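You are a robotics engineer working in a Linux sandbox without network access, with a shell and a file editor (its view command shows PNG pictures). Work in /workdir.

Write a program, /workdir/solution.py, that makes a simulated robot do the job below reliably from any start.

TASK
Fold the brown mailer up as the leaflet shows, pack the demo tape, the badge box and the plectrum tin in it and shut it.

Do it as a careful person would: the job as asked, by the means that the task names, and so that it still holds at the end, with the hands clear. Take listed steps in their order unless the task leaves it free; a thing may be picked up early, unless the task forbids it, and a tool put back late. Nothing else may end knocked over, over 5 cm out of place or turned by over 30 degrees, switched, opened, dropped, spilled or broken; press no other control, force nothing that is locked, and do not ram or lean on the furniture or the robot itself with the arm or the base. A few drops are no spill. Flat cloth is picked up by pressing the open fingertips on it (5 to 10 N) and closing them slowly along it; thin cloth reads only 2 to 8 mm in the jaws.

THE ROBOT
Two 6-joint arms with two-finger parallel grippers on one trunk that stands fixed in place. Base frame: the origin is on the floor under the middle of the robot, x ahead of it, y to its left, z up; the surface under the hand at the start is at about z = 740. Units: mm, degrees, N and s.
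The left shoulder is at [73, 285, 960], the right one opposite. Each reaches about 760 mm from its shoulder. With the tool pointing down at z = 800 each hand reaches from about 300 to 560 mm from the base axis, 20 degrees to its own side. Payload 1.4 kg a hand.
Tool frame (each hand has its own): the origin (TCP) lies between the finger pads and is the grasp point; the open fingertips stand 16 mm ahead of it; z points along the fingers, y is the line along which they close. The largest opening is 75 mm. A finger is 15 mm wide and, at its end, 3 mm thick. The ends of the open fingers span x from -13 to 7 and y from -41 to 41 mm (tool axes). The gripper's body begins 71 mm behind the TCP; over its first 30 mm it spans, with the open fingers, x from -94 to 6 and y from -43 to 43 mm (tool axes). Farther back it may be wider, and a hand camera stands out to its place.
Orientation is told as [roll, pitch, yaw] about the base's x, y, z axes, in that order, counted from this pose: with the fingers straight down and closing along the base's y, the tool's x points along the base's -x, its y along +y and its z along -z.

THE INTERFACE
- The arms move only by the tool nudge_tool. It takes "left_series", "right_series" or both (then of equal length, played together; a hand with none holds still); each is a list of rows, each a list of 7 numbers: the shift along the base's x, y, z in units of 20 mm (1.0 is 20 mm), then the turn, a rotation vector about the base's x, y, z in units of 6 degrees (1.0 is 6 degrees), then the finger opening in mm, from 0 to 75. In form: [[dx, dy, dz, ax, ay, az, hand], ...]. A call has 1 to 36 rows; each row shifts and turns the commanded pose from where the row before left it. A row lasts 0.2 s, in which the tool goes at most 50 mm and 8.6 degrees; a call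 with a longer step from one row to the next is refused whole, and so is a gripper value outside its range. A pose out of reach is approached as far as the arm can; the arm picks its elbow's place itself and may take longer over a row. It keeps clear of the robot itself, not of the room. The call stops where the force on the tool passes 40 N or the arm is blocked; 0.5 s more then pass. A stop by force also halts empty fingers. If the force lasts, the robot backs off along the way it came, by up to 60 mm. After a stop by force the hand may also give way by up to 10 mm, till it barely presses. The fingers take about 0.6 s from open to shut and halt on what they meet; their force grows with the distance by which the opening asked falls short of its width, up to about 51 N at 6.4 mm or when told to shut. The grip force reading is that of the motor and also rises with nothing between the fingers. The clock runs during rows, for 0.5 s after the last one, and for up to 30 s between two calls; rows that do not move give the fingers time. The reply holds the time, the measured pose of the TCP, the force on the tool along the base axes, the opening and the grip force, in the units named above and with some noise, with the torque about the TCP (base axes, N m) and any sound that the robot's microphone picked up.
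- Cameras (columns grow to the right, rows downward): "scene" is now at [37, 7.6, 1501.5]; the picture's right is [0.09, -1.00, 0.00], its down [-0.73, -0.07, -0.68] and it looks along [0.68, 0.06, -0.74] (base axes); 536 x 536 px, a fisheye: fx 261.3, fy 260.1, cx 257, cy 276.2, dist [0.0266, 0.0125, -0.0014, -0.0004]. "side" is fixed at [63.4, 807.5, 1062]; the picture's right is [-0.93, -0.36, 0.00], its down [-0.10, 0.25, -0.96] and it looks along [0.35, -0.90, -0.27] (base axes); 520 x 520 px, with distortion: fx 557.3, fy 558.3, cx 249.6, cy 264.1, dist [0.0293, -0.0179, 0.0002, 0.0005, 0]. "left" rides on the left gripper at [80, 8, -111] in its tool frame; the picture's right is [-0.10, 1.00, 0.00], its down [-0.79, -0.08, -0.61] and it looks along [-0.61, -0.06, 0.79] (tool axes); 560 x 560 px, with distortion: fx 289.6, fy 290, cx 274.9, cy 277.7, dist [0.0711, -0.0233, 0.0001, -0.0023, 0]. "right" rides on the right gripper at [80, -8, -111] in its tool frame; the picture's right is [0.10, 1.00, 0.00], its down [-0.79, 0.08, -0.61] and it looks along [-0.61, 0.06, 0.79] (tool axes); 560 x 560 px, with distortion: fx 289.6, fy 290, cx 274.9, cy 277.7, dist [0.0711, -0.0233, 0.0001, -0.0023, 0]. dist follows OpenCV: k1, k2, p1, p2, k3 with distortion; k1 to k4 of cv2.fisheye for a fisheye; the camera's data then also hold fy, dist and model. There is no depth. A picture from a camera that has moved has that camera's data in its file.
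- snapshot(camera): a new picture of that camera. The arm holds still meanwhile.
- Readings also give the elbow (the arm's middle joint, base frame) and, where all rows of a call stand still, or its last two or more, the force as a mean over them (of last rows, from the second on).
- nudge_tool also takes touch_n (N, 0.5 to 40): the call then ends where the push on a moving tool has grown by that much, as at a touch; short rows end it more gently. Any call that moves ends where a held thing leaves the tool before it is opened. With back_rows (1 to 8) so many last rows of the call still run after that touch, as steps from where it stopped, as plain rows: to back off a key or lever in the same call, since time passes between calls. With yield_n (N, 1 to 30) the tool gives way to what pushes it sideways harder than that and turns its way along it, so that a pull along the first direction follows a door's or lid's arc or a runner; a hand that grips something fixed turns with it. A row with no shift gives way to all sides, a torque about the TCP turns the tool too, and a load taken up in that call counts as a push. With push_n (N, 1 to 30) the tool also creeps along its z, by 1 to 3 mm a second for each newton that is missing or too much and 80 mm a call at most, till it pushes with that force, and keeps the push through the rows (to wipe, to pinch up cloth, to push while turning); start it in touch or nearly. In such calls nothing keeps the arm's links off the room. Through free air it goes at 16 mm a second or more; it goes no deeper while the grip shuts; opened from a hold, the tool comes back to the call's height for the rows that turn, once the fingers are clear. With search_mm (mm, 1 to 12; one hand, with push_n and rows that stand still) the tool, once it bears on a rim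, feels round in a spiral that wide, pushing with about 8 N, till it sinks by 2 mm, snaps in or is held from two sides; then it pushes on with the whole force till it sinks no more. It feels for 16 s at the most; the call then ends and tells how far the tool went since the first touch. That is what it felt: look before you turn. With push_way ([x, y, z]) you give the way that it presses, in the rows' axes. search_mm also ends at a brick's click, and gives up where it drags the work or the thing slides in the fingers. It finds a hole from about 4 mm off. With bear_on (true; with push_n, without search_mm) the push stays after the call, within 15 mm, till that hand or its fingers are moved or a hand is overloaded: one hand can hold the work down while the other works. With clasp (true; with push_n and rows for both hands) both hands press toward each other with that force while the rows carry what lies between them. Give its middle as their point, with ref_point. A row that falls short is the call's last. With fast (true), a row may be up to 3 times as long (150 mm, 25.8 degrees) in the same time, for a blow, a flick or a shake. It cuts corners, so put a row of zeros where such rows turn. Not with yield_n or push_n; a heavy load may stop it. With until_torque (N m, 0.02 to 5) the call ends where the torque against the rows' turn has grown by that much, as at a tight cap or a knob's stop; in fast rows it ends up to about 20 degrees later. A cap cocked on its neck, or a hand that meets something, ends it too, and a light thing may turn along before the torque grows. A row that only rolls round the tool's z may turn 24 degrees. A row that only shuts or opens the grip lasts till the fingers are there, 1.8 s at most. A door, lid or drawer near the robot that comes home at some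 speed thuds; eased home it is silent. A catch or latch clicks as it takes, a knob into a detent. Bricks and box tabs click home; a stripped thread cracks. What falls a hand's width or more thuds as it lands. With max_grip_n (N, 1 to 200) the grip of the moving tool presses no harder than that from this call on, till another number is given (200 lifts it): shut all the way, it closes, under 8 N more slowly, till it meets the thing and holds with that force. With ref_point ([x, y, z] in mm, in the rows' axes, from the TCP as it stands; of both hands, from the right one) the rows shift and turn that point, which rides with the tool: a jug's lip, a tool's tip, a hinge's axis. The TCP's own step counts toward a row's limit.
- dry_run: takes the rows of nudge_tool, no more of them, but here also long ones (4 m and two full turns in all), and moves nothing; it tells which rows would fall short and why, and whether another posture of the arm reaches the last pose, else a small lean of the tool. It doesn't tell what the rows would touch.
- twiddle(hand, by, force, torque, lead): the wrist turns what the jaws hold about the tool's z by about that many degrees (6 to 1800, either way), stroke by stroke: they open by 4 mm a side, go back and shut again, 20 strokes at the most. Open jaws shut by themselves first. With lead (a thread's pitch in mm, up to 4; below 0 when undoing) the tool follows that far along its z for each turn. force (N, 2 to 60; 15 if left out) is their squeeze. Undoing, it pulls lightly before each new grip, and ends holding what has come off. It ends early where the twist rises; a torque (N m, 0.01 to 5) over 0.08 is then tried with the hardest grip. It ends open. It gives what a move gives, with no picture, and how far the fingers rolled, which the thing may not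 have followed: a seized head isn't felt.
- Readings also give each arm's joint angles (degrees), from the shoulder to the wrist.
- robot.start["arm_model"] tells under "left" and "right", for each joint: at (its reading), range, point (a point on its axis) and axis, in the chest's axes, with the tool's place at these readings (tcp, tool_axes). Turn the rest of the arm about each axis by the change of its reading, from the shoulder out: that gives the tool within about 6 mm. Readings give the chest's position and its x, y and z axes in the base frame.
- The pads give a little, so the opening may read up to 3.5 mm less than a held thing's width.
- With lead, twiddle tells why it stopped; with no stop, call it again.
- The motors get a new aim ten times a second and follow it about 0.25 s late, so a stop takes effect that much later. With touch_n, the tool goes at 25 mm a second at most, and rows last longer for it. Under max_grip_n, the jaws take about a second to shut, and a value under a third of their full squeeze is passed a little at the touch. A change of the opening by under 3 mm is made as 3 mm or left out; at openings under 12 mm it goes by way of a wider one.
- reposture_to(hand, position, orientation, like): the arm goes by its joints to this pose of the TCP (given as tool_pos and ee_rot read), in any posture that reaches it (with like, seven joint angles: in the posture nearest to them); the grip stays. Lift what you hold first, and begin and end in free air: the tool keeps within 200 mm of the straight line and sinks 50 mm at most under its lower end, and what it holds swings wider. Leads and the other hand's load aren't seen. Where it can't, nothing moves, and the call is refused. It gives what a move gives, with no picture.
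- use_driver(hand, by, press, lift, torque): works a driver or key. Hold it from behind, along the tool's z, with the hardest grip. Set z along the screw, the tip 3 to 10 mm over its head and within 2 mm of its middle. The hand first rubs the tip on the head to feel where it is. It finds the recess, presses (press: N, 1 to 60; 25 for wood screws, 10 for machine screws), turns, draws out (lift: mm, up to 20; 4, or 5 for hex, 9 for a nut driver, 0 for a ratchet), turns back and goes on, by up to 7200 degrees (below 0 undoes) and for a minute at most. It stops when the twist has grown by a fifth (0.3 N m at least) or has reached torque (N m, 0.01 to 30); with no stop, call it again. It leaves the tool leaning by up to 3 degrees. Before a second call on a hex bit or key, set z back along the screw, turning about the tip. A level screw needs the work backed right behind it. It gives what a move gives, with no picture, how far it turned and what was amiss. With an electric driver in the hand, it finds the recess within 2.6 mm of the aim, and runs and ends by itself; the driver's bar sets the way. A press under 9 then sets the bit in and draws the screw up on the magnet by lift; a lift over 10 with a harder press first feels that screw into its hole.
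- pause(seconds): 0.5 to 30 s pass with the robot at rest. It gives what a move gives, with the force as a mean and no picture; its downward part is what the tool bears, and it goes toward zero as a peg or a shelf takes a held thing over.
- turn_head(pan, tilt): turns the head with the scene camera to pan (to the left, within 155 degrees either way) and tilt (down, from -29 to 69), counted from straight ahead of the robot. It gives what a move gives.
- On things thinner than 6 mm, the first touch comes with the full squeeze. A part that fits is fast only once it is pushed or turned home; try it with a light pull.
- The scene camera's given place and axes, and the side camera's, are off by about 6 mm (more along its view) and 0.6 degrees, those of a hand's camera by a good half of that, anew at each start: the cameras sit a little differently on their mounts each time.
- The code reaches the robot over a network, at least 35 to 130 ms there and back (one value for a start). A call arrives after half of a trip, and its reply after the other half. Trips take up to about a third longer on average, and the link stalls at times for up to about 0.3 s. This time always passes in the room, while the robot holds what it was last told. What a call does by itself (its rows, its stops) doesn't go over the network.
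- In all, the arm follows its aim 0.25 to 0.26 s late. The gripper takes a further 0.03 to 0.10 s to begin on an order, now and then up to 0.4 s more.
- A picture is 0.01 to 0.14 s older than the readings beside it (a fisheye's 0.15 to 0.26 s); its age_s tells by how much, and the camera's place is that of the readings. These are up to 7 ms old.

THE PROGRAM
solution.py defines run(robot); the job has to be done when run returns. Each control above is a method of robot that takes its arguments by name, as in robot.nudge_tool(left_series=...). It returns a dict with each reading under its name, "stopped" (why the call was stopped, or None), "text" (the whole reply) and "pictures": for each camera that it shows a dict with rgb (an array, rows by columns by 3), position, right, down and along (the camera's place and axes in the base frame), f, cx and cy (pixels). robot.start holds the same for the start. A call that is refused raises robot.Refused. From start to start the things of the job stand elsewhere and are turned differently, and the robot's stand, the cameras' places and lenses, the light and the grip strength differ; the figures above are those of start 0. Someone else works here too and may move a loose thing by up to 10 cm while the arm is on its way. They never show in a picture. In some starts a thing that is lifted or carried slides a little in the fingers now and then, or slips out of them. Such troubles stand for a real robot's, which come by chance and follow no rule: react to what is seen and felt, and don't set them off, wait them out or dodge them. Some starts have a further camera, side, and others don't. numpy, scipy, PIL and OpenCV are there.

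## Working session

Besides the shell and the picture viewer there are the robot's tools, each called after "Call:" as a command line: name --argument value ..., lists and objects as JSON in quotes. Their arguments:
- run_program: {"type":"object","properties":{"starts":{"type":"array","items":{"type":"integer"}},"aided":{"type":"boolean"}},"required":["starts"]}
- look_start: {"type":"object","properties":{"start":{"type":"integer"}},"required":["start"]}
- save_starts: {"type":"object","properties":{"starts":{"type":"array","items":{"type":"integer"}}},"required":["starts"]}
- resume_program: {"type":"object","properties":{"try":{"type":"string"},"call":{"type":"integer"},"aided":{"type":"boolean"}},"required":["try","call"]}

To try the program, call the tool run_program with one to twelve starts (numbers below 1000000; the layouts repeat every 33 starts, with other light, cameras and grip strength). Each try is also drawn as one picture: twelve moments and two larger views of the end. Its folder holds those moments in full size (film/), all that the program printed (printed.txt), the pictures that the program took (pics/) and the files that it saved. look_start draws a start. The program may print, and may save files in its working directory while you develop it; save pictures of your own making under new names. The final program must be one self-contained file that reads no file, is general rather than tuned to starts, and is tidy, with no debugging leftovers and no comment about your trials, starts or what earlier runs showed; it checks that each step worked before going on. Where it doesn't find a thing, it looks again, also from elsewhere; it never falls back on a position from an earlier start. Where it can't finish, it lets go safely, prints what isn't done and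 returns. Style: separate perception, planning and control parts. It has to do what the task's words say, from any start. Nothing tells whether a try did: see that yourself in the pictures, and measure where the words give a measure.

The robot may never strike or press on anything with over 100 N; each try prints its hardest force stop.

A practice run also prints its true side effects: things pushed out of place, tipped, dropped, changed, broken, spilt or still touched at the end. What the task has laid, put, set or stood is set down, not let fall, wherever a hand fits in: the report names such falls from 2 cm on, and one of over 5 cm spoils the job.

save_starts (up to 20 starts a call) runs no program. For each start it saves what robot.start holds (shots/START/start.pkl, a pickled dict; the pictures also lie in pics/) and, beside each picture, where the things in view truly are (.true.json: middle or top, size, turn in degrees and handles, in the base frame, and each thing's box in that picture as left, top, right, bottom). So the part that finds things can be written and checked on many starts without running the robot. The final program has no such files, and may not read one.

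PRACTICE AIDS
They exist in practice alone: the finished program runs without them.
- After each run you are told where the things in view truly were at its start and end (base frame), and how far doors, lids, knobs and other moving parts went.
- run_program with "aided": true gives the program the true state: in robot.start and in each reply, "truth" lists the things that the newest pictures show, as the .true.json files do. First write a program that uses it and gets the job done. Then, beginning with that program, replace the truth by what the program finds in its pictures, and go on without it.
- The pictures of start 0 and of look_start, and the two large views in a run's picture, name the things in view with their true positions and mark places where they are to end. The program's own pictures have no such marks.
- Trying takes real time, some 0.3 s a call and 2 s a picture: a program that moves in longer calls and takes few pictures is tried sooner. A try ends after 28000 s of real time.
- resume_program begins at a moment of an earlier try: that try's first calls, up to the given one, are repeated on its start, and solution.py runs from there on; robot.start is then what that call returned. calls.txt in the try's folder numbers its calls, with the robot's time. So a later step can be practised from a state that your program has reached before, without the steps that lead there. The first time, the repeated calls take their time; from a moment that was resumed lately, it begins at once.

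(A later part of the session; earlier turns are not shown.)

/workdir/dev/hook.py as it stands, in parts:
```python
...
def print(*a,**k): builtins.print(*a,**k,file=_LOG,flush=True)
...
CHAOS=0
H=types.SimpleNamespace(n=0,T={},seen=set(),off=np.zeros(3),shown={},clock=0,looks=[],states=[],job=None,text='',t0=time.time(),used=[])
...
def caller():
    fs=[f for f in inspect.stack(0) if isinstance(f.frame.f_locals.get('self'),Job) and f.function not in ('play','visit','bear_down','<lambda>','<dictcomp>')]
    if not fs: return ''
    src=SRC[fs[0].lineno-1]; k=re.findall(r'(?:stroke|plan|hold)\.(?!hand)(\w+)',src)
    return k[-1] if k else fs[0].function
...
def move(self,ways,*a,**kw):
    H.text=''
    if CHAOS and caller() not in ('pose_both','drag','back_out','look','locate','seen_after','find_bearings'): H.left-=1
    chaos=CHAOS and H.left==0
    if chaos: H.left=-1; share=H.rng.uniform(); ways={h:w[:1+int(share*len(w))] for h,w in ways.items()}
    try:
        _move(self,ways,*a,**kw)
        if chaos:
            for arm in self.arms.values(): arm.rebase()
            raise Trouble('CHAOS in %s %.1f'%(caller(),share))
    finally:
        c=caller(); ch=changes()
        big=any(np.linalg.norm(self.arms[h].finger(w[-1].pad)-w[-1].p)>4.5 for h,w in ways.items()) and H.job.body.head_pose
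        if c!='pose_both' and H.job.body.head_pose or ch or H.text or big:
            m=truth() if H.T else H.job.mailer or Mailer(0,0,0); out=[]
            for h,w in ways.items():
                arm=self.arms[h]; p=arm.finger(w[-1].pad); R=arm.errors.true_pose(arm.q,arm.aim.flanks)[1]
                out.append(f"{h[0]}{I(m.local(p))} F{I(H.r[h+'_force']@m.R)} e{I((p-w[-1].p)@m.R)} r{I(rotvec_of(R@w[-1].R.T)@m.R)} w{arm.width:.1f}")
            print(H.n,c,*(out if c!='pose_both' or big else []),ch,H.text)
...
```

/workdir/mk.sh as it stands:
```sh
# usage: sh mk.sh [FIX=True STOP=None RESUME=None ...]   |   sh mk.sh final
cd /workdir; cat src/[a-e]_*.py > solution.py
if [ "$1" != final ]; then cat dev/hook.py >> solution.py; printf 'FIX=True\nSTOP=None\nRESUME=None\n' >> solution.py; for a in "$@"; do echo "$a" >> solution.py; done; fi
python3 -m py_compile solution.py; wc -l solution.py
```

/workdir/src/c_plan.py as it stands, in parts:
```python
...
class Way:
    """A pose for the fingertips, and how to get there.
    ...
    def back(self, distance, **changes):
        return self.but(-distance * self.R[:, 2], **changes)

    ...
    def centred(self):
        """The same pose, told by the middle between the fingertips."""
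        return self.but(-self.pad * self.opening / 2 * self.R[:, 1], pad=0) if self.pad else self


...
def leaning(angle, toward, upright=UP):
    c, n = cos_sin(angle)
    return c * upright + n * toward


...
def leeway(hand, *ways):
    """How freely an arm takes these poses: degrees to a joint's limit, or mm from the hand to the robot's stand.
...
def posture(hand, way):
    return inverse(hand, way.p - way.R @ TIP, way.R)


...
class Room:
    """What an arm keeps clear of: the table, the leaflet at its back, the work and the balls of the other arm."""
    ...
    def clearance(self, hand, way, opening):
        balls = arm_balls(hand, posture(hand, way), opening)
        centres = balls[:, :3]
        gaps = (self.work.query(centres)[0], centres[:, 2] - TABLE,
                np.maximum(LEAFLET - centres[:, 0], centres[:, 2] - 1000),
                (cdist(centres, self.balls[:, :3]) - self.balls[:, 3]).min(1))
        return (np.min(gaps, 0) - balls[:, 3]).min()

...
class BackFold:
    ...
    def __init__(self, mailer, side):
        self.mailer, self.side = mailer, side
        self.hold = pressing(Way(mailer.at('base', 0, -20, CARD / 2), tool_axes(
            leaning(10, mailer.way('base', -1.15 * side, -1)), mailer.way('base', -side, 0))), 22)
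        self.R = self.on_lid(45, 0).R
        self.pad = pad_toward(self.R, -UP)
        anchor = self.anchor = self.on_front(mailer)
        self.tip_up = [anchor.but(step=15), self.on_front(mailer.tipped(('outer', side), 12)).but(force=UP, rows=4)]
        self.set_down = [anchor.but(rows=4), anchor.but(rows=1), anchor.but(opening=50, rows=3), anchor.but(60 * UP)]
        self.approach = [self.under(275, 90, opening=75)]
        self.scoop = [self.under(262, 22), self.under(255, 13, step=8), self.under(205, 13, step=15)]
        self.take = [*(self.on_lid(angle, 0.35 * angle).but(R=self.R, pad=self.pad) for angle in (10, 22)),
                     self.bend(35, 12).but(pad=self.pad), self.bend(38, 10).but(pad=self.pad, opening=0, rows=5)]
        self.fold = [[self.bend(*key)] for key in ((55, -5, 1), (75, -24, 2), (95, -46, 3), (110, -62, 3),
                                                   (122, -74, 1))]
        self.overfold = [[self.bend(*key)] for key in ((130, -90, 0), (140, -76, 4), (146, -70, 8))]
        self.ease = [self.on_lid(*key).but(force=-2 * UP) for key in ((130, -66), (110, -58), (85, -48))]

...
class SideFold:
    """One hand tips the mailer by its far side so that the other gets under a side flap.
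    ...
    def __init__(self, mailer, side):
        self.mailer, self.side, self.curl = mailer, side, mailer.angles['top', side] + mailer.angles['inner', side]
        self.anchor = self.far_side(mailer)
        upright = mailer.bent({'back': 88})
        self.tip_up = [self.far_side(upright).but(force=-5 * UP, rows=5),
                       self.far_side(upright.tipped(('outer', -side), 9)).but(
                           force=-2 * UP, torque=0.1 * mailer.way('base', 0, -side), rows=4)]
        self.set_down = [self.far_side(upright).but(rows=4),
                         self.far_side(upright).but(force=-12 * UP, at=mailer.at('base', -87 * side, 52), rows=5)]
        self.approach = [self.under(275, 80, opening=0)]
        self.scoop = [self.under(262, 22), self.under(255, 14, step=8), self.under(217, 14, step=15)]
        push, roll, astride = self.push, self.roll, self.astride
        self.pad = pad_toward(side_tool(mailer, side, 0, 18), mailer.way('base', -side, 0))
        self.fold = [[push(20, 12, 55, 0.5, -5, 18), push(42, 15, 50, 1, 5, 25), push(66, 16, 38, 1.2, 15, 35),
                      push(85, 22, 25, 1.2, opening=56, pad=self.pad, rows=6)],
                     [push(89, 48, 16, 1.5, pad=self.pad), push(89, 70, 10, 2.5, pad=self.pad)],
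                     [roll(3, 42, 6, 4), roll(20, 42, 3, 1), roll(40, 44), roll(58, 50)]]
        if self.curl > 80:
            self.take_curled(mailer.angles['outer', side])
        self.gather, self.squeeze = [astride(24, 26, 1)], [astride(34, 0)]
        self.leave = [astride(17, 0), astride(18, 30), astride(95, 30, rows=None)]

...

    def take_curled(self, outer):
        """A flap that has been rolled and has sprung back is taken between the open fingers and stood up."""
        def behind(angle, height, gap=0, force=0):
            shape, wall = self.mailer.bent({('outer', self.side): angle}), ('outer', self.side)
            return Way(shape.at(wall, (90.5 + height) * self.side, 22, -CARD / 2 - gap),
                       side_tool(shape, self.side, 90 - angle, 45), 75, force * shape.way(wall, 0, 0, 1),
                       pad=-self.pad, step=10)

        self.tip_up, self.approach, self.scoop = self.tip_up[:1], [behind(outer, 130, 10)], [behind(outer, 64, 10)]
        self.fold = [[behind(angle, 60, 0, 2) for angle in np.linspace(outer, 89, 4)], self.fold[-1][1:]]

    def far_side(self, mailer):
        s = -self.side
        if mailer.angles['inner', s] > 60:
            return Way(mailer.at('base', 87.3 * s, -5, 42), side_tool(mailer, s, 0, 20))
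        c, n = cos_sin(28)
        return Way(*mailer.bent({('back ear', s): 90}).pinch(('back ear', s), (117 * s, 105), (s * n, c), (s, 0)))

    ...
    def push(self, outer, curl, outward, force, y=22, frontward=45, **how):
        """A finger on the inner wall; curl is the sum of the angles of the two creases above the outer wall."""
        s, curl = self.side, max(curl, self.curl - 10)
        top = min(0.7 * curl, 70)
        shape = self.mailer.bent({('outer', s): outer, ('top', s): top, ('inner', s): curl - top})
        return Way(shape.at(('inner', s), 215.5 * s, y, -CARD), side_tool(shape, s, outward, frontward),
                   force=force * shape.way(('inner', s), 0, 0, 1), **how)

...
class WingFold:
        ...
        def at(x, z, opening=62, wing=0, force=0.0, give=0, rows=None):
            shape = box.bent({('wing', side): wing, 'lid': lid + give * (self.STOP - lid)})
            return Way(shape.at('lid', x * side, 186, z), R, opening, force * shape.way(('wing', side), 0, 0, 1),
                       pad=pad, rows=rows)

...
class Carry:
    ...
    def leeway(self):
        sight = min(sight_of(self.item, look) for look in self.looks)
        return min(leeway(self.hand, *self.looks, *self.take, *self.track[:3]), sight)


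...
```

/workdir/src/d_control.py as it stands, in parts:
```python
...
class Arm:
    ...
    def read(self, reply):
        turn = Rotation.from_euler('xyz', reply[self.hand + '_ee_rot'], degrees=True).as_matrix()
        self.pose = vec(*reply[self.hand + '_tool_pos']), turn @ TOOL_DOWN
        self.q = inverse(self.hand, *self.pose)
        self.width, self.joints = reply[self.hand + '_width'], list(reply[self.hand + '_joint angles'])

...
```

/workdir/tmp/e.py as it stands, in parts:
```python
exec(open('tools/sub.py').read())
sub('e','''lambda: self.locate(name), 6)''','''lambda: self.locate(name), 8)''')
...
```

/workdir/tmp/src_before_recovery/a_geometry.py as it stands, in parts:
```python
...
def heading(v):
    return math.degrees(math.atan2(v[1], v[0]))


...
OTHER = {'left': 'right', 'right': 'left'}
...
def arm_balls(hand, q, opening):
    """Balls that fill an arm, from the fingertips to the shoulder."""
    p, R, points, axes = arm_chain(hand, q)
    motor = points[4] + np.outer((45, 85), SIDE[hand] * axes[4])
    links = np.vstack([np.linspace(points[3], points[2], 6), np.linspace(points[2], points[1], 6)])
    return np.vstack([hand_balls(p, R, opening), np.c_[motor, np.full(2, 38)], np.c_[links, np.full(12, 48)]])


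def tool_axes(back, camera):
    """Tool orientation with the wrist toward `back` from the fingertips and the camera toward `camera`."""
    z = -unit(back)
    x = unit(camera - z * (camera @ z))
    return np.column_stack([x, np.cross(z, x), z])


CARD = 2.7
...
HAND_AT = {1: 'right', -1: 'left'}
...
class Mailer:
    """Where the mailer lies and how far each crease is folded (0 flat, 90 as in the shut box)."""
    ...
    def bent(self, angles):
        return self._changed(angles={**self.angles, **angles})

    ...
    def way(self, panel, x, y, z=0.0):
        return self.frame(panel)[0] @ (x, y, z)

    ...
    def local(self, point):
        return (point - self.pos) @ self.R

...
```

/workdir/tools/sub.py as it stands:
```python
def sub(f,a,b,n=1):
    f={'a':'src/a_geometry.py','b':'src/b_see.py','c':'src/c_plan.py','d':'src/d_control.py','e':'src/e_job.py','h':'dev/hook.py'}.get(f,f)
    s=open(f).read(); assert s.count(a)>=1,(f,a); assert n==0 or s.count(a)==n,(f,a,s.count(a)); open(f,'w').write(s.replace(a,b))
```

```bash
cd /workdir; python3 - <<'E'
exec(open('tools/sub.py').read())
sub('c','''        self.mailer, self.side, self.curl = mailer, side, mailer.angles['top', side] + mailer.angles['inner', side]
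''','''        self.mailer, self.side = mailer, side
''')
sub('c','''        if self.curl > 80:
            self.take_curled(mailer.angles['outer', side])
''','''        if (curl := mailer.angles['top', side] + mailer.angles['inner', side]) > 30:
            self.take_curled(mailer.angles['outer', side], curl)
''')
s=open('src/c_plan.py').read()
a=s.index('    def take_curled(self'); b=s.index('    def far_side(self')
s=s[:a]+'''    def take_curled(self, outer, curl):
        """A flap that has been rolled and has sprung back is taken between the open fingers and stood up."""
        around = self.pincer(outer, curl, 13)
        self.tip_up, self.approach, self.scoop = self.tip_up[:1], [around.back(70)], [around]
        keys = np.linspace((outer, curl), (89, max(curl, 96)), 5)[1:]
        self.fold = [[self.pincer(*key, 1) for key in keys], self.fold[-1][1:]]

    def curled(self, outer, curl):
        """The mailer with this flap raised; curl is the sum of the angles of the two creases above the outer wall."""
        s, top = self.side, min(0.7 * curl, 70)
        return self.mailer.bent({('outer', s): outer, ('top', s): top, ('inner', s): curl - top})

    def pincer(self, outer, curl, gap):
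        """One finger on the inner wall of a flap in this shape, the other behind the outer wall."""
        s, shape, front = self.side, self.curled(outer, curl), self.mailer.way('base', 0, -1)
        first, second = (shape.at((wall, s), x * s, 22, -CARD / 2 - gap) for wall, x in (('inner', 212), ('outer', 145)))
        x, _, z = (second - first) @ self.mailer.R
        upright = leaning(min(heading((s * x, -z)), 62), self.mailer.way('base', s, 0))
        return Way(first, tool_axes(leaning(45, front, upright), front), min(math.hypot(x, z), 75), pad=self.pad, step=10)

'''+s[b:]
open('src/c_plan.py','w').write(s)
sub('c','''        """A finger on the inner wall; curl is the sum of the angles of the two creases above the outer wall."""
        s, curl = self.side, max(curl, self.curl - 10)
        top = min(0.7 * curl, 70)
        shape = self.mailer.bent({('outer', s): outer, ('top', s): top, ('inner', s): curl - top})
''','''        """A finger on the inner wall of a flap in this shape."""
        s, shape = self.side, self.curled(outer, curl)
''')
E
awk 'length>120{print FILENAME,FNR,length}' src/*.py; cat > tmp/e6.py <<'E'
exec(open('/workdir/tools/lib.py').read())
for side in (1,-1):
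  base={'front':88,'back':88,'lid':-45,**{(n,s):88 for s in (1,-1) for n in ('front ear','back ear')}}
  if side==1: base.update({(n,-1):90 for n in ('outer','top','inner')})
  for outer,top,inner in ((48,32,2),(48,52,5),(48,55,30),(50,50,65),(30,50,65),(80,70,90)):
    m=Mailer(385,0,-90,{**base,('outer',side):outer,('top',side):top,('inner',side):inner}); s=SideFold(m,side); h=HAND_AT[side]
    ws=[*s.approach,*s.scoop,*s.fold[0],s.fold[1][0]]
    room=Room([m],[],arm_balls(OTHER[h],posture(OTHER[h],s.anchor),8))
    print(side,outer,top,inner,[round(leeway(h,w)) for w in ws],[round(room.clearance(h,w.centred(),w.opening)) for w in ws[:2]],[round(w.opening) for w in ws])
    if side==1: print('    ',*['%d,%d>%d,%d'%(*m.local(w.p)[::2],*m.local(w.p-w.pad*w.opening*w.R[:,1])[::2]) for w in ws])
E
python3 tmp/e6.py
```

```text
src/c_plan.py 468 121
src/c_plan.py 471 122
1 48 32 2 [9, 11, 10, 8, 23, 34, 45] [51, 11] [73, 73, 64, 61, 58, 54, 48]
     205,123>239,58 161,99>196,35 118,109>148,52 87,106>116,51 62,93>103,52 44,74>93,54 44,62>92,59
1 48 52 5 [7, 10, 8, 14, 24, 34, 45] [57, 13] [74, 74, 61, 59, 56, 54, 48]
     186,128>221,62 143,104>177,39 105,104>134,50 81,99>112,49 60,89>103,52 44,74>93,54 44,62>92,59
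1 48 55 30 [6, 6, 9, 21, 26, 34, 45] [54, 12] [72, 72, 56, 55, 54, 54, 48]
     163,124>197,60 119,100>153,37 92,93>121,45 75,90>112,49 58,84>103,52 44,74>93,54 44,62>92,59
1 50 50 65 [6, 14, 23, 28, 34, 42, 45] [37, 11] [66, 66, 47, 47, 47, 47, 48]
     138,115>176,61 98,86>136,32 82,74>119,45 69,72>111,50 57,67>102,53 46,61>93,54 44,62>92,59
1 30 50 65 [3, 1, 17, 23, 31, 42, 45] [38, 11] [66, 66, 47, 47, 47, 47, 48]
     170,101>202,43 127,78>158,20 101,74>130,36 82,74>120,45 63,70>107,51 46,61>93,54 44,62>92,59
1 80 70 90 [17, 46, 40, 39, 37, 36, 45] [26, 2] [50, 50, 30, 30, 30, 30, 48]
     60,96>109,100 64,46>114,51 73,40>100,53 71,39>98,54 70,38>95,54 68,37>93,54 44,62>92,59
-1 48 32 2 [9, 11, 10, 8, 22, 33, 44] [51, 11] [73, 73, 64, 61, 58, 54, 48]
-1 48 52 5 [7, 10, 8, 14, 24, 33, 44] [57, 13] [74, 74, 61, 59, 56, 54, 48]
-1 48 55 30 [6, 6, 9, 21, 26, 33, 44] [54, 12] [72, 72, 56, 55, 54, 54, 48]
-1 50 50 65 [6, 14, 23, 28, 34, 41, 44] [37, 11] [66, 66, 47, 47, 47, 47, 48]
-1 30 50 65 [3, 1, 17, 23, 31, 41, 44] [38, 11] [66, 66, 47, 47, 47, 47, 48]
-1 80 70 90 [17, 46, 40, 39, 37, 36, 44] [26, 2] [50, 50, 30, 30, 30, 30, 48]
```

```bash
cd /workdir; python3 - <<'E'
exec(open('tools/sub.py').read())
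sub('c','''self.take_curled(mailer.angles['outer', side], curl)''','''self.take_curled(mailer.angles['outer', side], min(curl, 115))''')
sub('c','''        first, second = (shape.at((wall, s), x * s, 22, -CARD / 2 - gap) for wall, x in (('inner', 212), ('outer', 145)))
        x, _, z = (second - first) @ self.mailer.R
        upright = leaning(min(heading((s * x, -z)), 62), self.mailer.way('base', s, 0))
        return Way(first, tool_axes(leaning(45, front, upright), front), min(math.hypot(x, z), 75), pad=self.pad, step=10)
''','''        inner, outer = (shape.at((wall, s), x * s, 22, -CARD / 2 - gap) for wall, x in (('inner', 212), ('outer', 145)))
        x, _, z = (outer - inner) @ self.mailer.R
        upright = leaning(min(heading((s * x, -z)), 62), self.mailer.way('base', s, 0))
        R = tool_axes(leaning(45, front, upright), front)
        return Way(inner, R, min(math.hypot(x, z), 75), pad=self.pad, step=10)
''')
sub('c','''        inner, outer = (shape.at((wall, s), x * s, 22, -CARD / 2 - gap) for wall, x in (('inner', 212), ('outer', 145)))
        x, _, z = (outer - inner) @ self.mailer.R
''','''        near, far = (shape.at((wall, s), x * s, 22, -CARD / 2 - gap) for wall, x in (('inner', 212), ('outer', 145)))
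        x, _, z = (far - near) @ self.mailer.R
''')
sub('c','Way(inner, R, min(','Way(near, R, min(')
sub('h',"""    if CHAOS and caller() not in ('pose_both','drag','back_out','look','locate','seen_after','find_bearings'): H.left-=1
""","""    if CHAOS and (caller() in ONLY if ONLY else caller() not in ('pose_both','drag','back_out','look','locate','seen_after','find_bearings')): H.left-=1
""")
sub('h',"CHAOS=0\n","CHAOS=0\nONLY=()\n")
sub('h',"""            step()
""","""            if ONLY: H.left=int(H.rng.choice([1,2,2,3,3,3,3,4,5])) if name.startswith('roll') else -1
            step()
""")
E
awk 'length>120{print FILENAME,FNR,length}' src/*.py; python3 tmp/e6.py | head -12;  sh mk.sh FIX=False CHAOS=1 "ONLY=('fold','gather','squeeze')" "STOP='pack the badge box'"
```

```text
1 48 32 2 [9, 11, 10, 8, 23, 34, 45] [51, 11] [73, 73, 64, 61, 58, 54, 48]
     205,123>239,58 161,99>196,35 118,109>148,52 87,106>116,51 62,93>103,52 44,74>93,54 44,62>92,59
1 48 52 5 [7, 10, 8, 14, 24, 34, 45] [57, 13] [74, 74, 61, 59, 56, 54, 48]
     186,128>221,62 143,104>177,39 105,104>134,50 81,99>112,49 60,89>103,52 44,74>93,54 44,62>92,59
1 48 55 30 [6, 6, 9, 21, 26, 34, 45] [54, 12] [72, 72, 56, 55, 54, 54, 48]
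     163,124>197,60 119,100>153,37 92,93>121,45 75,90>112,49 58,84>103,52 44,74>93,54 44,62>92,59
1 50 50 65 [6, 14, 23, 28, 34, 42, 45] [37, 11] [66, 66, 47, 47, 47, 47, 48]
     138,115>176,61 98,86>136,32 82,74>119,45 69,72>111,50 57,67>102,53 46,61>93,54 44,62>92,59
1 30 50 65 [3, 1, 17, 23, 31, 42, 45] [38, 11] [66, 66, 47, 47, 47, 47, 48]
     170,101>202,43 127,78>158,20 101,74>130,36 82,74>120,45 63,70>107,51 46,61>93,54 44,62>92,59
1 80 70 90 [22, 30, 36, 38, 40, 42, 45] [38, 11] [66, 66, 47, 47, 47, 47, 48]
     74,123>134,96 53,78>114,51 54,65>100,53 51,64>98,54 49,62>95,54 46,61>93,54 44,62>92,59
2546 solution.py
```

Call:
run_program --starts '[77,78,79,80,81,82,83,84]' --aided true

```text
start 77: the program ran to its end; ended at 702 s after 373 calls; force stops 0; side effects: none; picture: runs/109_start77/film.png
truly, at the start (base frame, mm): brown mailer middle [341.0, -174.0, 741.0], turned 95.0 degrees; demo tape middle [460.0, 161.0, 775.0], turned -81.0 degrees; brown mailer inside top [337.0, -174.0, 743.0], turned 95.0 degrees; badge box middle [316.0, -474.0, 749.0], turned -58.0 degrees; plectrum tin middle [439.0, -566.0, 748.0], turned 1.0 degrees; brown mailer left back ear middle [260.0, -294.0, 741.0], turned to 0.0 degrees (shut 90.0, open 0.0); brown mailer right back ear middle [240.0, -69.0, 741.0], turned to -0.0 degrees (shut 90.0, open 0.0); brown mailer right outer wall middle [330.0, -47.0, 741.0], turned to -0.0 degrees (shut 90.0, open 0.0); brown mailer right wall top middle [327.0, -7.0, 741.0], turned to 0.0 degrees (shut 90.0, open 0.0); brown mailer left wall top middle [356.0, -340.0, 741.0], turned to 0.0 degrees (shut 90.0, open 0.0); brown mailer left outer wall middle [352.0, -301.0, 741.0], turned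 to -0.0 degrees (shut 90.0, open 0.0); brown mailer right inner wall middle [324.0, 32.0, 741.0], turned to 0.0 degrees (shut 90.0, open 0.0); brown mailer left inner wall middle [359.0, -379.0, 741.0], turned to 0.0 degrees (shut 90.0, open 0.0); brown mailer left lid wing middle [167.0, -296.0, 741.0], turned to 0.0 degrees (shut 90.0, open 0.0); brown mailer right lid wing middle [149.0, -83.0, 741.0], turned to 0.0 degrees (shut 90.0, open 0.0); brown mailer back wall middle [249.0, -182.0, 741.0], turned to -0.0 degrees (shut 90.0, open 0.0)
truly, at the end (base frame, mm): brown mailer middle [378.0, 9.0, 741.0], turned -89.0 degrees; demo tape middle [464.0, 548.0, 775.0], turned -45.0 degrees; brown mailer inside top [382.0, 9.0, 743.0], turned -89.0 degrees; badge box middle [356.0, -530.0, 749.0], turned 0.0 degrees; plectrum tin middle [439.0, -566.0, 748.0], turned 1.0 degrees; brown mailer left lid wing middle [475.0, 117.0, 852.0], turned to -1.3 degrees (shut 90.0, open 0.0); brown mailer right lid wing middle [477.0, -97.0, 852.0], turned to -1.0 degrees (shut 90.0, open 0.0); brown mailer left wall top middle [378.0, 97.0, 815.0], turned to 88.8 degrees (shut 90.0, open 0.0); brown mailer right wall top middle [379.0, -79.0, 815.0], turned to 90.2 degrees (shut 90.0, open 0.0)
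truly, parts that move: brown mailer left back ear turns from 90 (shut) to 0 (open) degrees: 0 at the start, -7.7 to 151.1 on the way, 89.5 at the end; brown mailer right back ear turns from 90 (shut) to 0 (open) degrees: -0 at the start, -22.1 to 152.2 on the way, 89.5 at the end; brown mailer right outer wall turns from 90 (shut) to 0 (open) degrees: -0 at the start, -0.5 to 90.3 on the way, 89.6 at the end; brown mailer right wall top turns from 90 (shut) to 0 (open) degrees: 0 at the start, -0.5 to 99.5 on the way, 90.2 at the end; brown mailer left wall top turns from 90 (shut) to 0 (open) degrees: 0 at the start, -0.5 to 99.3 on the way, 88.8 at the end; brown mailer left outer wall turns from 90 (shut) to 0 (open) degrees: -0 at the start, -0 to 90.3 on the way, 89.6 at the end; brown mailer right inner wall turns from 90 (shut) to 0 (open) degrees: 0 at the start, 0 to 105.8 on the way, 89.3 at the end; brown mailer left inner wall turns from 90 (shut) to 0 (open) degrees: 0 at the start, 0 to 109.6 on the way, 90.6 at the end

start 78: the program ran to its end; ended at 616 s after 322 calls; force stops 0; side effects: none; picture: runs/109_start78/film.png
truly, at the start (base frame, mm): brown mailer middle [475.0, -1.0, 741.0], turned 163.0 degrees; demo tape middle [356.0, 215.0, 775.0], turned -83.0 degrees; brown mailer inside top [474.0, -5.0, 743.0], turned 163.0 degrees; badge box middle [373.0, -391.0, 749.0], turned -104.0 degrees; plectrum tin middle [585.0, -425.0, 748.0], turned 106.0 degrees; brown mailer right inner wall middle [277.0, 57.0, 741.0], turned to 0.0 degrees (shut 90.0, open 0.0); brown mailer right wall top middle [315.0, 46.0, 741.0], turned to 0.0 degrees (shut 90.0, open 0.0); brown mailer right outer wall middle [353.0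, 35.0, 741.0], turned to -0.0 degrees (shut 90.0, open 0.0); brown mailer right back ear middle [341.0, -57.0, 741.0], turned to 0.0 degrees (shut 90.0, open 0.0); brown mailer right front ear middle [393.0, 119.0, 741.0], turned to -0.0 degrees (shut 90.0, open 0.0); brown mailer right lid wing middle [321.0, -147.0, 741.0], turned to 0.0 degrees (shut 90.0, open 0.0); brown mailer tuck flap middle [398.0, -262.0, 741.0], turned to -0.0 degrees (shut 90.0, open 0.0); brown mailer back wall middle [449.0, -91.0, 741.0], turned to -0.0 degrees (shut 90.0, open 0.0); brown mailer lid middle [423.0, -178.0, 741.0], turned to -0.0 degrees (shut 90.0, open 0.0); brown mailer front wall middle [501.0, 88.0, 741.0], turned to 0.0 degrees (shut 90.0, open 0.0); brown mailer left lid wing middle [525.0, -208.0, 741.0], turned to 0.0 degrees (shut 90.0, open 0.0)
truly, at the end (base frame, mm): brown mailer middle [383.0, 13.0, 741.0], turned -90.0 degrees; demo tape middle [361.0, 544.0, 775.0], turned -46.0 degrees; brown mailer inside top [387.0, 13.0, 743.0], turned -90.0 degrees; badge box middle [354.0, -465.0, 749.0], turned -1.0 degrees; plectrum tin middle [535.0, -469.0, 748.0], turned 0.0 degrees; brown mailer left lid wing middle [483.0, 120.0, 848.0], turned to -0.8 degrees (shut 90.0, open 0.0); brown mailer left wall top middle [383.0, 101.0, 815.0], turned to 89.1 degrees (shut 90.0, open 0.0); brown mailer right lid wing middle [484.0, -93.0, 848.0], turned to -0.4 degrees (shut 90.0, open 0.0); brown mailer right wall top middle [383.0, -74.0, 815.0], turned to 90.0 degrees (shut 90.0, open 0.0)
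truly, parts that move: brown mailer right inner wall turns from 90 (shut) to 0 (open) degrees: 0 at the start, 0 to 108.2 on the way, 89.4 at the end; brown mailer right wall top turns from 90 (shut) to 0 (open) degrees: 0 at the start, -0.4 to 99.6 on the way, 90 at the end; brown mailer right outer wall turns from 90 (shut) to 0 (open) degrees: -0 at the start, -2.1 to 90.3 on the way, 89.6 at the end; brown mailer right back ear turns from 90 (shut) to 0 (open) degrees: 0 at the start, -31.2 to 151.7 on the way, 89.5 at the end; brown mailer right front ear turns from 90 (shut) to 0 (open) degrees: -0 at the start, -73.4 to 152.5 on the way, 89.5 at the end; brown mailer right lid wing turns from 90 (shut) to 0 (open) degrees: 0 at the start, -8.2 to 3.1 on the way, -0.4 at the end; brown mailer tuck flap turns from 90 (shut) to 0 (open) degrees: -0 at the start, -0 to -0 on the way, -0 at the end; brown mailer back wall turns from 90 (shut) to 0 (open) degrees: -0 at the start, -0 to 149.4 on the way, 88.9 at the end

start 79: the program ran to its end; ended at 617 s after 325 calls; force stops 0; side effects: none; picture: runs/109_start79/film.png
truly, at the start (base frame, mm): brown mailer middle [408.0, 77.0, 741.0], turned 5.0 degrees; demo tape middle [469.0, 473.0, 775.0], turned -79.0 degrees; brown mailer inside top [408.0, 81.0, 743.0], turned 5.0 degrees; badge box middle [336.0, -187.0, 749.0], turned -54.0 degrees; plectrum tin middle [514.0, -131.0, 748.0], turned -92.0 degrees; brown mailer left back ear middle [287.0, 157.0, 741.0], turned to 0.0 degrees (shut 90.0, open 0.0); brown mailer left outer wall middle [281.0, 65.0, 741.0], turned to -0.0 degrees (shut 90.0, open 0.0); brown mailer left lid wing middle [284.0, 250.0, 741.0], turned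 to 0.0 degrees (shut 90.0, open 0.0); brown mailer back wall middle [399.0, 170.0, 741.0], turned to -0.0 degrees (shut 90.0, open 0.0); brown mailer left wall top middle [241.0, 61.0, 741.0], turned to 0.0 degrees (shut 90.0, open 0.0); brown mailer left inner wall middle [202.0, 57.0, 741.0], turned to 0.0 degrees (shut 90.0, open 0.0); brown mailer lid middle [390.0, 261.0, 741.0], turned to -0.0 degrees (shut 90.0, open 0.0); brown mailer left front ear middle [305.0, -25.0, 741.0], turned to -0.0 degrees (shut 90.0, open 0.0); brown mailer front wall middle [417.0, -15.0, 741.0], turned to 0.0 degrees (shut 90.0, open 0.0); brown mailer tuck flap middle [382.0, 348.0, 741.0], turned to -0.0 degrees (shut 90.0, open 0.0); brown mailer right back ear middle [511.0, 179.0, 741.0], turned to 0.0 degrees (shut 90.0, open 0.0)
truly, at the end (base frame, mm): brown mailer middle [380.0, -2.0, 741.0], turned -93.0 degrees; demo tape middle [461.0, 547.0, 775.0], turned -65.0 degrees; brown mailer inside top [384.0, -2.0, 743.0], turned -93.0 degrees; badge box middle [348.0, -468.0, 749.0], turned -1.0 degrees; plectrum tin middle [526.0, -469.0, 748.0], turned 179.0 degrees; brown mailer right lid wing middle [471.0, -114.0, 852.0], turned to -1.2 degrees (shut 90.0, open 0.0); brown mailer left lid wing middle [483.0, 99.0, 853.0], turned to 0.3 degrees (shut 90.0, open 0.0); brown mailer right wall top middle [375.0, -89.0, 815.0], turned to 89.9 degrees (shut 90.0, open 0.0); brown mailer left wall top middle [385.0, 86.0, 815.0], turned to 85.8 degrees (shut 90.0, open 0.0)
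truly, parts that move: brown mailer left back ear turns from 90 (shut) to 0 (open) degrees: 0 at the start, -24.8 to 151.7 on the way, 89.5 at the end; brown mailer left outer wall turns from 90 (shut) to 0 (open) degrees: -0 at the start, -1.6 to 90.3 on the way, 89.6 at the end; brown mailer left lid wing turns from 90 (shut) to 0 (open) degrees: 0 at the start, -1.1 to 3 on the way, 0.3 at the end; brown mailer back wall turns from 90 (shut) to 0 (open) degrees: -0 at the start, -0 to 147.1 on the way, 89 at the end; brown mailer left wall top turns from 90 (shut) to 0 (open) degrees: 0 at the start, -0.5 to 99.4 on the way, 85.8 at the end; brown mailer left inner wall turns from 90 (shut) to 0 (open) degrees: 0 at the start, 0 to 111.2 on the way, 93.6 at the end; brown mailer lid turns from 90 (shut) to 0 (open) degrees: -0 at the start, -92.7 to 8.5 on the way, -44.9 at the end; brown mailer left front ear turns from 90 (shut) to 0 (open) degrees: -0 at the start, -72.7 to 151.5 on the way, 89.5 at the end

start 80: the program ran to its end; ended at 638 s after 331 calls; force stops 0; side effects: none; picture: runs/109_start80/film.png
truly, at the start (base frame, mm): brown mailer middle [441.0, -41.0, 741.0], turned 156.0 degrees; demo tape middle [320.0, 246.0, 775.0], turned -92.0 degrees; brown mailer inside top [439.0, -45.0, 743.0], turned 156.0 degrees; badge box middle [595.0, -288.0, 749.0], turned 109.0 degrees; plectrum tin middle [410.0, -418.0, 748.0], turned -73.0 degrees; brown mailer tuck flap middle [331.0, -290.0, 741.0], turned to -0.0 degrees (shut 90.0, open 0.0); brown mailer lid middle [366.0, -210.0, 741.0], turned to -0.0 degrees (shut 90.0, open 0.0); brown mailer right lid wing middle [269.0, -166.0, 741.0], turned to 0.0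 degrees (shut 90.0, open 0.0); brown mailer right inner wall middle [252.0, 42.0, 741.0], turned to 0.0 degrees (shut 90.0, open 0.0); brown mailer right wall top middle [288.0, 26.0, 741.0], turned to 0.0 degrees (shut 90.0, open 0.0); brown mailer right outer wall middle [324.0, 10.0, 741.0], turned to -0.0 degrees (shut 90.0, open 0.0); brown mailer back wall middle [403.0, -126.0, 741.0], turned to -0.0 degrees (shut 90.0, open 0.0); brown mailer left lid wing middle [464.0, -252.0, 741.0], turned to 0.0 degrees (shut 90.0, open 0.0); brown mailer right front ear middle [375.0, 88.0, 741.0], turned to -0.0 degrees (shut 90.0, open 0.0); brown mailer right back ear middle [301.0, -80.0, 741.0], turned to 0.0 degrees (shut 90.0, open 0.0); brown mailer left back ear middle [507.0, -170.0, 741.0], turned to 0.0 degrees (shut 90.0, open 0.0)
truly, at the end (base frame, mm): brown mailer middle [378.0, -4.0, 741.0], turned -88.0 degrees; demo tape middle [360.0, 533.0, 775.0], turned -46.0 degrees; brown mailer inside top [382.0, -4.0, 743.0], turned -88.0 degrees; badge box middle [529.0, -475.0, 749.0], turned 0.0 degrees; plectrum tin middle [417.0, -473.0, 748.0], turned 0.0 degrees; brown mailer left lid wing middle [472.0, 106.0, 851.0], turned to -1.2 degrees (shut 90.0, open 0.0); brown mailer right lid wing middle [481.0, -107.0, 851.0], turned to -1.1 degrees (shut 90.0, open 0.0); brown mailer left wall top middle [375.0, 83.0, 815.0], turned to 88.2 degrees (shut 90.0, open 0.0); brown mailer right wall top middle [382.0, -92.0, 815.0], turned to 90.3 degrees (shut 90.0, open 0.0)
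truly, parts that move: brown mailer tuck flap turns from 90 (shut) to 0 (open) degrees: -0 at the start, -0 to 0.1 on the way, -0 at the end; brown mailer lid turns from 90 (shut) to 0 (open) degrees: -0 at the start, -93.7 to 7.5 on the way, -46.6 at the end; brown mailer right lid wing turns from 90 (shut) to 0 (open) degrees: 0 at the start, -2 to 2.4 on the way, -1.1 at the end; brown mailer right inner wall turns from 90 (shut) to 0 (open) degrees: 0 at the start, 0 to 108.8 on the way, 89.2 at the end; brown mailer right wall top turns from 90 (shut) to 0 (open) degrees: 0 at the start, -0.4 to 99.6 on the way, 90.3 at the end; brown mailer right outer wall turns from 90 (shut) to 0 (open) degrees: -0 at the start, -1.1 to 90.3 on the way, 89.6 at the end; brown mailer back wall turns from 90 (shut) to 0 (open) degrees: -0 at the start, -0 to 148.4 on the way, 89 at the end; brown mailer left lid wing turns from 90 (shut) to 0 (open) degrees: 0 at the start, -2.2 to 1.2 on the way, -1.2 at the end

start 81: the program ran to its end; ended at 778 s after 418 calls; force stops 0; side effects: none; picture: runs/109_start81/film.png
truly, at the start (base frame, mm): brown mailer middle [402.0, 8.0, 741.0], turned -106.0 degrees; demo tape middle [538.0, 387.0, 775.0], turned -91.0 degrees; brown mailer inside top [406.0, 7.0, 743.0], turned -106.0 degrees; badge box middle [587.0, -323.0, 749.0], turned -105.0 degrees; plectrum tin middle [456.0, -254.0, 748.0], turned 50.0 degrees; brown mailer left front ear middle [345.0, 141.0, 741.0], turned to -0.0 degrees (shut 90.0, open 0.0); brown mailer front wall middle [313.0, 33.0, 741.0], turned to -0.0 degrees (shut 90.0, open 0.0); brown mailer left outer wall middle [437.0, 130.0, 741.0], turned to -0.0 degrees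 (shut 90.0, open 0.0); brown mailer left wall top middle [448.0, 169.0, 741.0], turned to 0.0 degrees (shut 90.0, open 0.0); brown mailer left inner wall middle [458.0, 207.0, 741.0], turned to 0.0 degrees (shut 90.0, open 0.0); brown mailer right wall top middle [357.0, -153.0, 741.0], turned to 0.0 degrees (shut 90.0, open 0.0); brown mailer right front ear middle [283.0, -76.0, 741.0], turned to -0.0 degrees (shut 90.0, open 0.0); brown mailer right inner wall middle [346.0, -191.0, 741.0], turned to 0.0 degrees (shut 90.0, open 0.0); brown mailer right outer wall middle [367.0, -115.0, 741.0], turned to -0.0 degrees (shut 90.0, open 0.0); brown mailer left back ear middle [521.0, 91.0, 741.0], turned to 0.0 degrees (shut 90.0, open 0.0); brown mailer back wall middle [492.0, -18.0, 741.0], turned to -0.0 degrees (shut 90.0, open 0.0)
truly, at the end (base frame, mm): brown mailer middle [389.0, -1.0, 741.0], turned -89.0 degrees; demo tape middle [464.0, 552.0, 775.0], turned -65.0 degrees; brown mailer inside top [393.0, -1.0, 743.0], turned -89.0 degrees; badge box middle [534.0, -471.0, 749.0], turned 180.0 degrees; plectrum tin middle [427.0, -468.0, 748.0], turned 0.0 degrees; brown mailer right inner wall middle [393.0, -207.0, 755.0], turned to 0.2 degrees (shut 90.0, open 0.0); brown mailer left lid wing middle [482.0, 107.0, 852.0], turned to -1.1 degrees (shut 90.0, open 0.0); brown mailer right lid wing middle [486.0, -106.0, 852.0], turned to -1.0 degrees (shut 90.0, open 0.0); brown mailer right wall top middle [392.0, -168.0, 751.0], turned to -0.4 degrees (shut 90.0, open 0.0); brown mailer left wall top middle [388.0, 87.0, 815.0], turned to 87.7 degrees (shut 90.0, open 0.0)
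truly, parts that move: brown mailer left front ear turns from 90 (shut) to 0 (open) degrees: -0 at the start, -70.2 to 151.4 on the way, 89.5 at the end; brown mailer front wall turns from 90 (shut) to 0 (open) degrees: -0 at the start, -0 to 158.9 on the way, 91 at the end; brown mailer left outer wall turns from 90 (shut) to 0 (open) degrees: -0 at the start, -0.3 to 90.3 on the way, 89.6 at the end; brown mailer left wall top turns from 90 (shut) to 0 (open) degrees: 0 at the start, -0.4 to 99.4 on the way, 87.7 at the end; brown mailer left inner wall turns from 90 (shut) to 0 (open) degrees: 0 at the start, 0 to 109.8 on the way, 91.7 at the end; brown mailer right wall top turns from 90 (shut) to 0 (open) degrees: 0 at the start, -0.7 to 7.5 on the way, -0.4 at the end; brown mailer right front ear turns from 90 (shut) to 0 (open) degrees: -0 at the start, -70.2 to 152 on the way, 87 at the end; brown mailer right inner wall turns from 90 (shut) to 0 (open) degrees: 0 at the start, -0.4 to 6.6 on the way, 0.2 at the end

start 82: the program ran to its end; ended at 666 s after 354 calls; force stops 0; side effects: none; picture: runs/109_start82/film.png
truly, at the start (base frame, mm): brown mailer middle [477.0, 11.0, 741.0], turned -143.0 degrees; demo tape middle [419.0, 324.0, 775.0], turned -64.0 degrees; brown mailer inside top [480.0, 7.0, 743.0], turned -143.0 degrees; badge box middle [328.0, -456.0, 749.0], turned -21.0 degrees; plectrum tin middle [347.0, -257.0, 748.0], turned 55.0 degrees; brown mailer right inner wall middle [313.0, -114.0, 741.0], turned to 0.0 degrees (shut 90.0, open 0.0); brown mailer right wall top middle [344.0, -90.0, 741.0], turned to 0.0 degrees (shut 90.0, open 0.0); brown mailer right front ear middle [332.0, 16.0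, 741.0], turned to -0.0 degrees (shut 90.0, open 0.0); brown mailer right back ear middle [443.0, -130.0, 741.0], turned to 0.0 degrees (shut 90.0, open 0.0); brown mailer front wall middle [421.0, 85.0, 741.0], turned to 0.0 degrees (shut 90.0, open 0.0); brown mailer right outer wall middle [376.0, -66.0, 741.0], turned to -0.0 degrees (shut 90.0, open 0.0); brown mailer right lid wing middle [503.0, -200.0, 741.0], turned to 0.0 degrees (shut 90.0, open 0.0); brown mailer left front ear middle [512.0, 152.0, 741.0], turned to -0.0 degrees (shut 90.0, open 0.0); brown mailer back wall middle [534.0, -64.0, 741.0], turned to -0.0 degrees (shut 90.0, open 0.0); brown mailer lid middle [589.0, -137.0, 741.0], turned to -0.0 degrees (shut 90.0, open 0.0); brown mailer left outer wall middle [579.0, 88.0, 741.0], turned to -0.0 degrees (shut 90.0, open 0.0)
truly, at the end (base frame, mm): brown mailer middle [374.0, 10.0, 741.0], turned -90.0 degrees; demo tape middle [423.0, 548.0, 775.0], turned -45.0 degrees; brown mailer inside top [378.0, 10.0, 743.0], turned -90.0 degrees; badge box middle [328.0, -456.0, 749.0], turned -21.0 degrees; plectrum tin middle [426.0, -463.0, 748.0], turned 0.0 degrees; brown mailer left lid wing middle [471.0, 117.0, 852.0], turned to -1.1 degrees (shut 90.0, open 0.0); brown mailer right lid wing middle [472.0, -97.0, 852.0], turned to -1.1 degrees (shut 90.0, open 0.0); brown mailer left wall top middle [374.0, 98.0, 815.0], turned to 88.2 degrees (shut 90.0, open 0.0); brown mailer right wall top middle [374.0, -78.0, 815.0], turned to 89.3 degrees (shut 90.0, open 0.0)
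truly, parts that move: brown mailer right inner wall turns from 90 (shut) to 0 (open) degrees: 0 at the start, -0.1 to 108.3 on the way, 90.2 at the end; brown mailer right wall top turns from 90 (shut) to 0 (open) degrees: 0 at the start, -0.5 to 99.1 on the way, 89.3 at the end; brown mailer right front ear turns from 90 (shut) to 0 (open) degrees: -0 at the start, -73.4 to 152.5 on the way, 89.5 at the end; brown mailer right back ear turns from 90 (shut) to 0 (open) degrees: 0 at the start, -26.1 to 152 on the way, 89.5 at the end; brown mailer front wall turns from 90 (shut) to 0 (open) degrees: 0 at the start, 0 to 159.9 on the way, 90.6 at the end; brown mailer right outer wall turns from 90 (shut) to 0 (open) degrees: -0 at the start, -0.2 to 90.3 on the way, 89.6 at the end; brown mailer right lid wing turns from 90 (shut) to 0 (open) degrees: 0 at the start, -1.7 to 2.4 on the way, -1.1 at the end; brown mailer left front ear turns from 90 (shut) to 0 (open) degrees: -0 at the start, -73.4 to 152.3 on the way, 89.5 at the end

start 83: the program ran to its end; ended at 626 s after 319 calls; force stops 0; side effects: none; picture: runs/109_start83/film.png
truly, at the start (base frame, mm): brown mailer middle [453.0, 12.0, 741.0], turned -163.0 degrees; demo tape middle [421.0, 356.0, 775.0], turned -58.0 degrees; brown mailer inside top [454.0, 8.0, 743.0], turned -163.0 degrees; badge box middle [322.0, -183.0, 749.0], turned 43.0 degrees; plectrum tin middle [550.0, -342.0, 748.0], turned -107.0 degrees; brown mailer right back ear middle [373.0, -109.0, 741.0], turned to 0.0 degrees (shut 90.0, open 0.0); brown mailer right wall top middle [293.0, -38.0, 741.0], turned to 0.0 degrees (shut 90.0, open 0.0); brown mailer right inner wall middle [256.0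, -50.0, 741.0], turned to 0.0 degrees (shut 90.0, open 0.0); brown mailer right outer wall middle [331.0, -26.0, 741.0], turned to -0.0 degrees (shut 90.0, open 0.0); brown mailer front wall middle [425.0, 100.0, 741.0], turned to 0.0 degrees (shut 90.0, open 0.0); brown mailer right front ear middle [318.0, 66.0, 741.0], turned to -0.0 degrees (shut 90.0, open 0.0); brown mailer right lid wing middle [407.0, -196.0, 741.0], turned to 0.0 degrees (shut 90.0, open 0.0); brown mailer back wall middle [481.0, -77.0, 741.0], turned to -0.0 degrees (shut 90.0, open 0.0); brown mailer left front ear middle [533.0, 133.0, 741.0], turned to -0.0 degrees (shut 90.0, open 0.0); brown mailer lid middle [508.0, -164.0, 741.0], turned to -0.0 degrees (shut 90.0, open 0.0); brown mailer left outer wall middle [575.0, 50.0, 741.0], turned to -0.0 degrees (shut 90.0, open 0.0)
truly, at the end (base frame, mm): brown mailer middle [376.0, -2.0, 741.0], turned -92.0 degrees; demo tape middle [423.0, 547.0, 775.0], turned -45.0 degrees; brown mailer inside top [380.0, -2.0, 743.0], turned -92.0 degrees; badge box middle [347.0, -470.0, 749.0], turned 0.0 degrees; plectrum tin middle [527.0, -470.0, 748.0], turned 179.0 degrees; brown mailer right lid wing middle [472.0, -112.0, 851.0], turned to -1.1 degrees (shut 90.0, open 0.0); brown mailer left lid wing middle [477.0, 102.0, 851.0], turned to -1.2 degrees (shut 90.0, open 0.0); brown mailer right wall top middle [374.0, -90.0, 815.0], turned to 90.1 degrees (shut 90.0, open 0.0); brown mailer left wall top middle [378.0, 85.0, 815.0], turned to 88.6 degrees (shut 90.0, open 0.0)
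truly, parts that move: brown mailer right back ear turns from 90 (shut) to 0 (open) degrees: 0 at the start, -29 to 151.6 on the way, 89.5 at the end; brown mailer right wall top turns from 90 (shut) to 0 (open) degrees: 0 at the start, -0.6 to 99.4 on the way, 90.1 at the end; brown mailer right inner wall turns from 90 (shut) to 0 (open) degrees: 0 at the start, -0.1 to 111 on the way, 89.4 at the end; brown mailer right outer wall turns from 90 (shut) to 0 (open) degrees: -0 at the start, -1.5 to 90.3 on the way, 89.6 at the end; brown mailer front wall turns from 90 (shut) to 0 (open) degrees: 0 at the start, 0 to 159.9 on the way, 89.1 at the end; brown mailer right front ear turns from 90 (shut) to 0 (open) degrees: -0 at the start, -73.3 to 152.2 on the way, 89.5 at the end; brown mailer right lid wing turns from 90 (shut) to 0 (open) degrees: 0 at the start, -1.6 to 2.2 on the way, -1.1 at the end; brown mailer back wall turns from 90 (shut) to 0 (open) degrees: -0 at the start, -0 to 148.8 on the way, 88.9 at the end

start 84: the program ran to its end; ended at 649 s after 330 calls; force stops 0; side effects: none; picture: runs/109_start84/film.png
truly, at the start (base frame, mm): brown mailer middle [469.0, 50.0, 741.0], turned -23.0 degrees; demo tape middle [420.0, 395.0, 775.0], turned -78.0 degrees; brown mailer inside top [471.0, 54.0, 743.0], turned -23.0 degrees; badge box middle [347.0, -252.0, 749.0], turned -80.0 degrees; plectrum tin middle [527.0, -235.0, 748.0], turned 46.0 degrees; brown mailer left wall top middle [315.0, 116.0, 741.0], turned to 0.0 degrees (shut 90.0, open 0.0); brown mailer left inner wall middle [279.0, 132.0, 741.0], turned to 0.0 degrees (shut 90.0, open 0.0); brown mailer left outer wall middle [352.0, 101.0,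 741.0], turned to -0.0 degrees (shut 90.0, open 0.0); brown mailer left back ear middle [402.0, 179.0, 741.0], turned to 0.0 degrees (shut 90.0, open 0.0); brown mailer left front ear middle [329.0, 11.0, 741.0], turned to -0.0 degrees (shut 90.0, open 0.0); brown mailer front wall middle [432.0, -35.0, 741.0], turned to 0.0 degrees (shut 90.0, open 0.0); brown mailer left lid wing middle [444.0, 261.0, 741.0], turned to 0.0 degrees (shut 90.0, open 0.0); brown mailer back wall middle [506.0, 136.0, 741.0], turned to -0.0 degrees (shut 90.0, open 0.0); brown mailer right front ear middle [536.0, -79.0, 741.0], turned to -0.0 degrees (shut 90.0, open 0.0); brown mailer lid middle [542.0, 219.0, 741.0], turned to -0.0 degrees (shut 90.0, open 0.0); brown mailer right outer wall middle [586.0, -1.0, 741.0], turned to -0.0 degrees (shut 90.0, open 0.0)
truly, at the end (base frame, mm): brown mailer middle [386.0, 2.0, 741.0], turned -94.0 degrees; demo tape middle [422.0, 546.0, 775.0], turned -45.0 degrees; brown mailer inside top [390.0, 2.0, 743.0], turned -94.0 degrees; badge box middle [349.0, -466.0, 749.0], turned 180.0 degrees; plectrum tin middle [532.0, -466.0, 748.0], turned -1.0 degrees; brown mailer right lid wing middle [477.0, -110.0, 852.0], turned to -1.1 degrees (shut 90.0, open 0.0); brown mailer left lid wing middle [490.0, 103.0, 852.0], turned to -1.2 degrees (shut 90.0, open 0.0); brown mailer right wall top middle [381.0, -85.0, 815.0], turned to 89.9 degrees (shut 90.0, open 0.0); brown mailer left wall top middle [392.0, 90.0, 815.0], turned to 87.8 degrees (shut 90.0, open 0.0)
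truly, parts that move: brown mailer left wall top turns from 90 (shut) to 0 (open) degrees: 0 at the start, -0.5 to 98.5 on the way, 87.8 at the end; brown mailer left inner wall turns from 90 (shut) to 0 (open) degrees: 0 at the start, -0.1 to 109.2 on the way, 91.6 at the end; brown mailer left outer wall turns from 90 (shut) to 0 (open) degrees: -0 at the start, -0.3 to 90.3 on the way, 89.6 at the end; brown mailer left back ear turns from 90 (shut) to 0 (open) degrees: 0 at the start, -26.6 to 152.1 on the way, 89.5 at the end; brown mailer left front ear turns from 90 (shut) to 0 (open) degrees: -0 at the start, -70.6 to 152.7 on the way, 89.5 at the end; brown mailer front wall turns from 90 (shut) to 0 (open) degrees: 0 at the start, -0.3 to 159 on the way, 89 at the end; brown mailer left lid wing turns from 90 (shut) to 0 (open) degrees: 0 at the start, -2.2 to 2.3 on the way, -1.2 at the end; brown mailer back wall turns from 90 (shut) to 0 (open) degrees: -0 at the start, -0 to 147.7 on the way, 88.9 at the end
```

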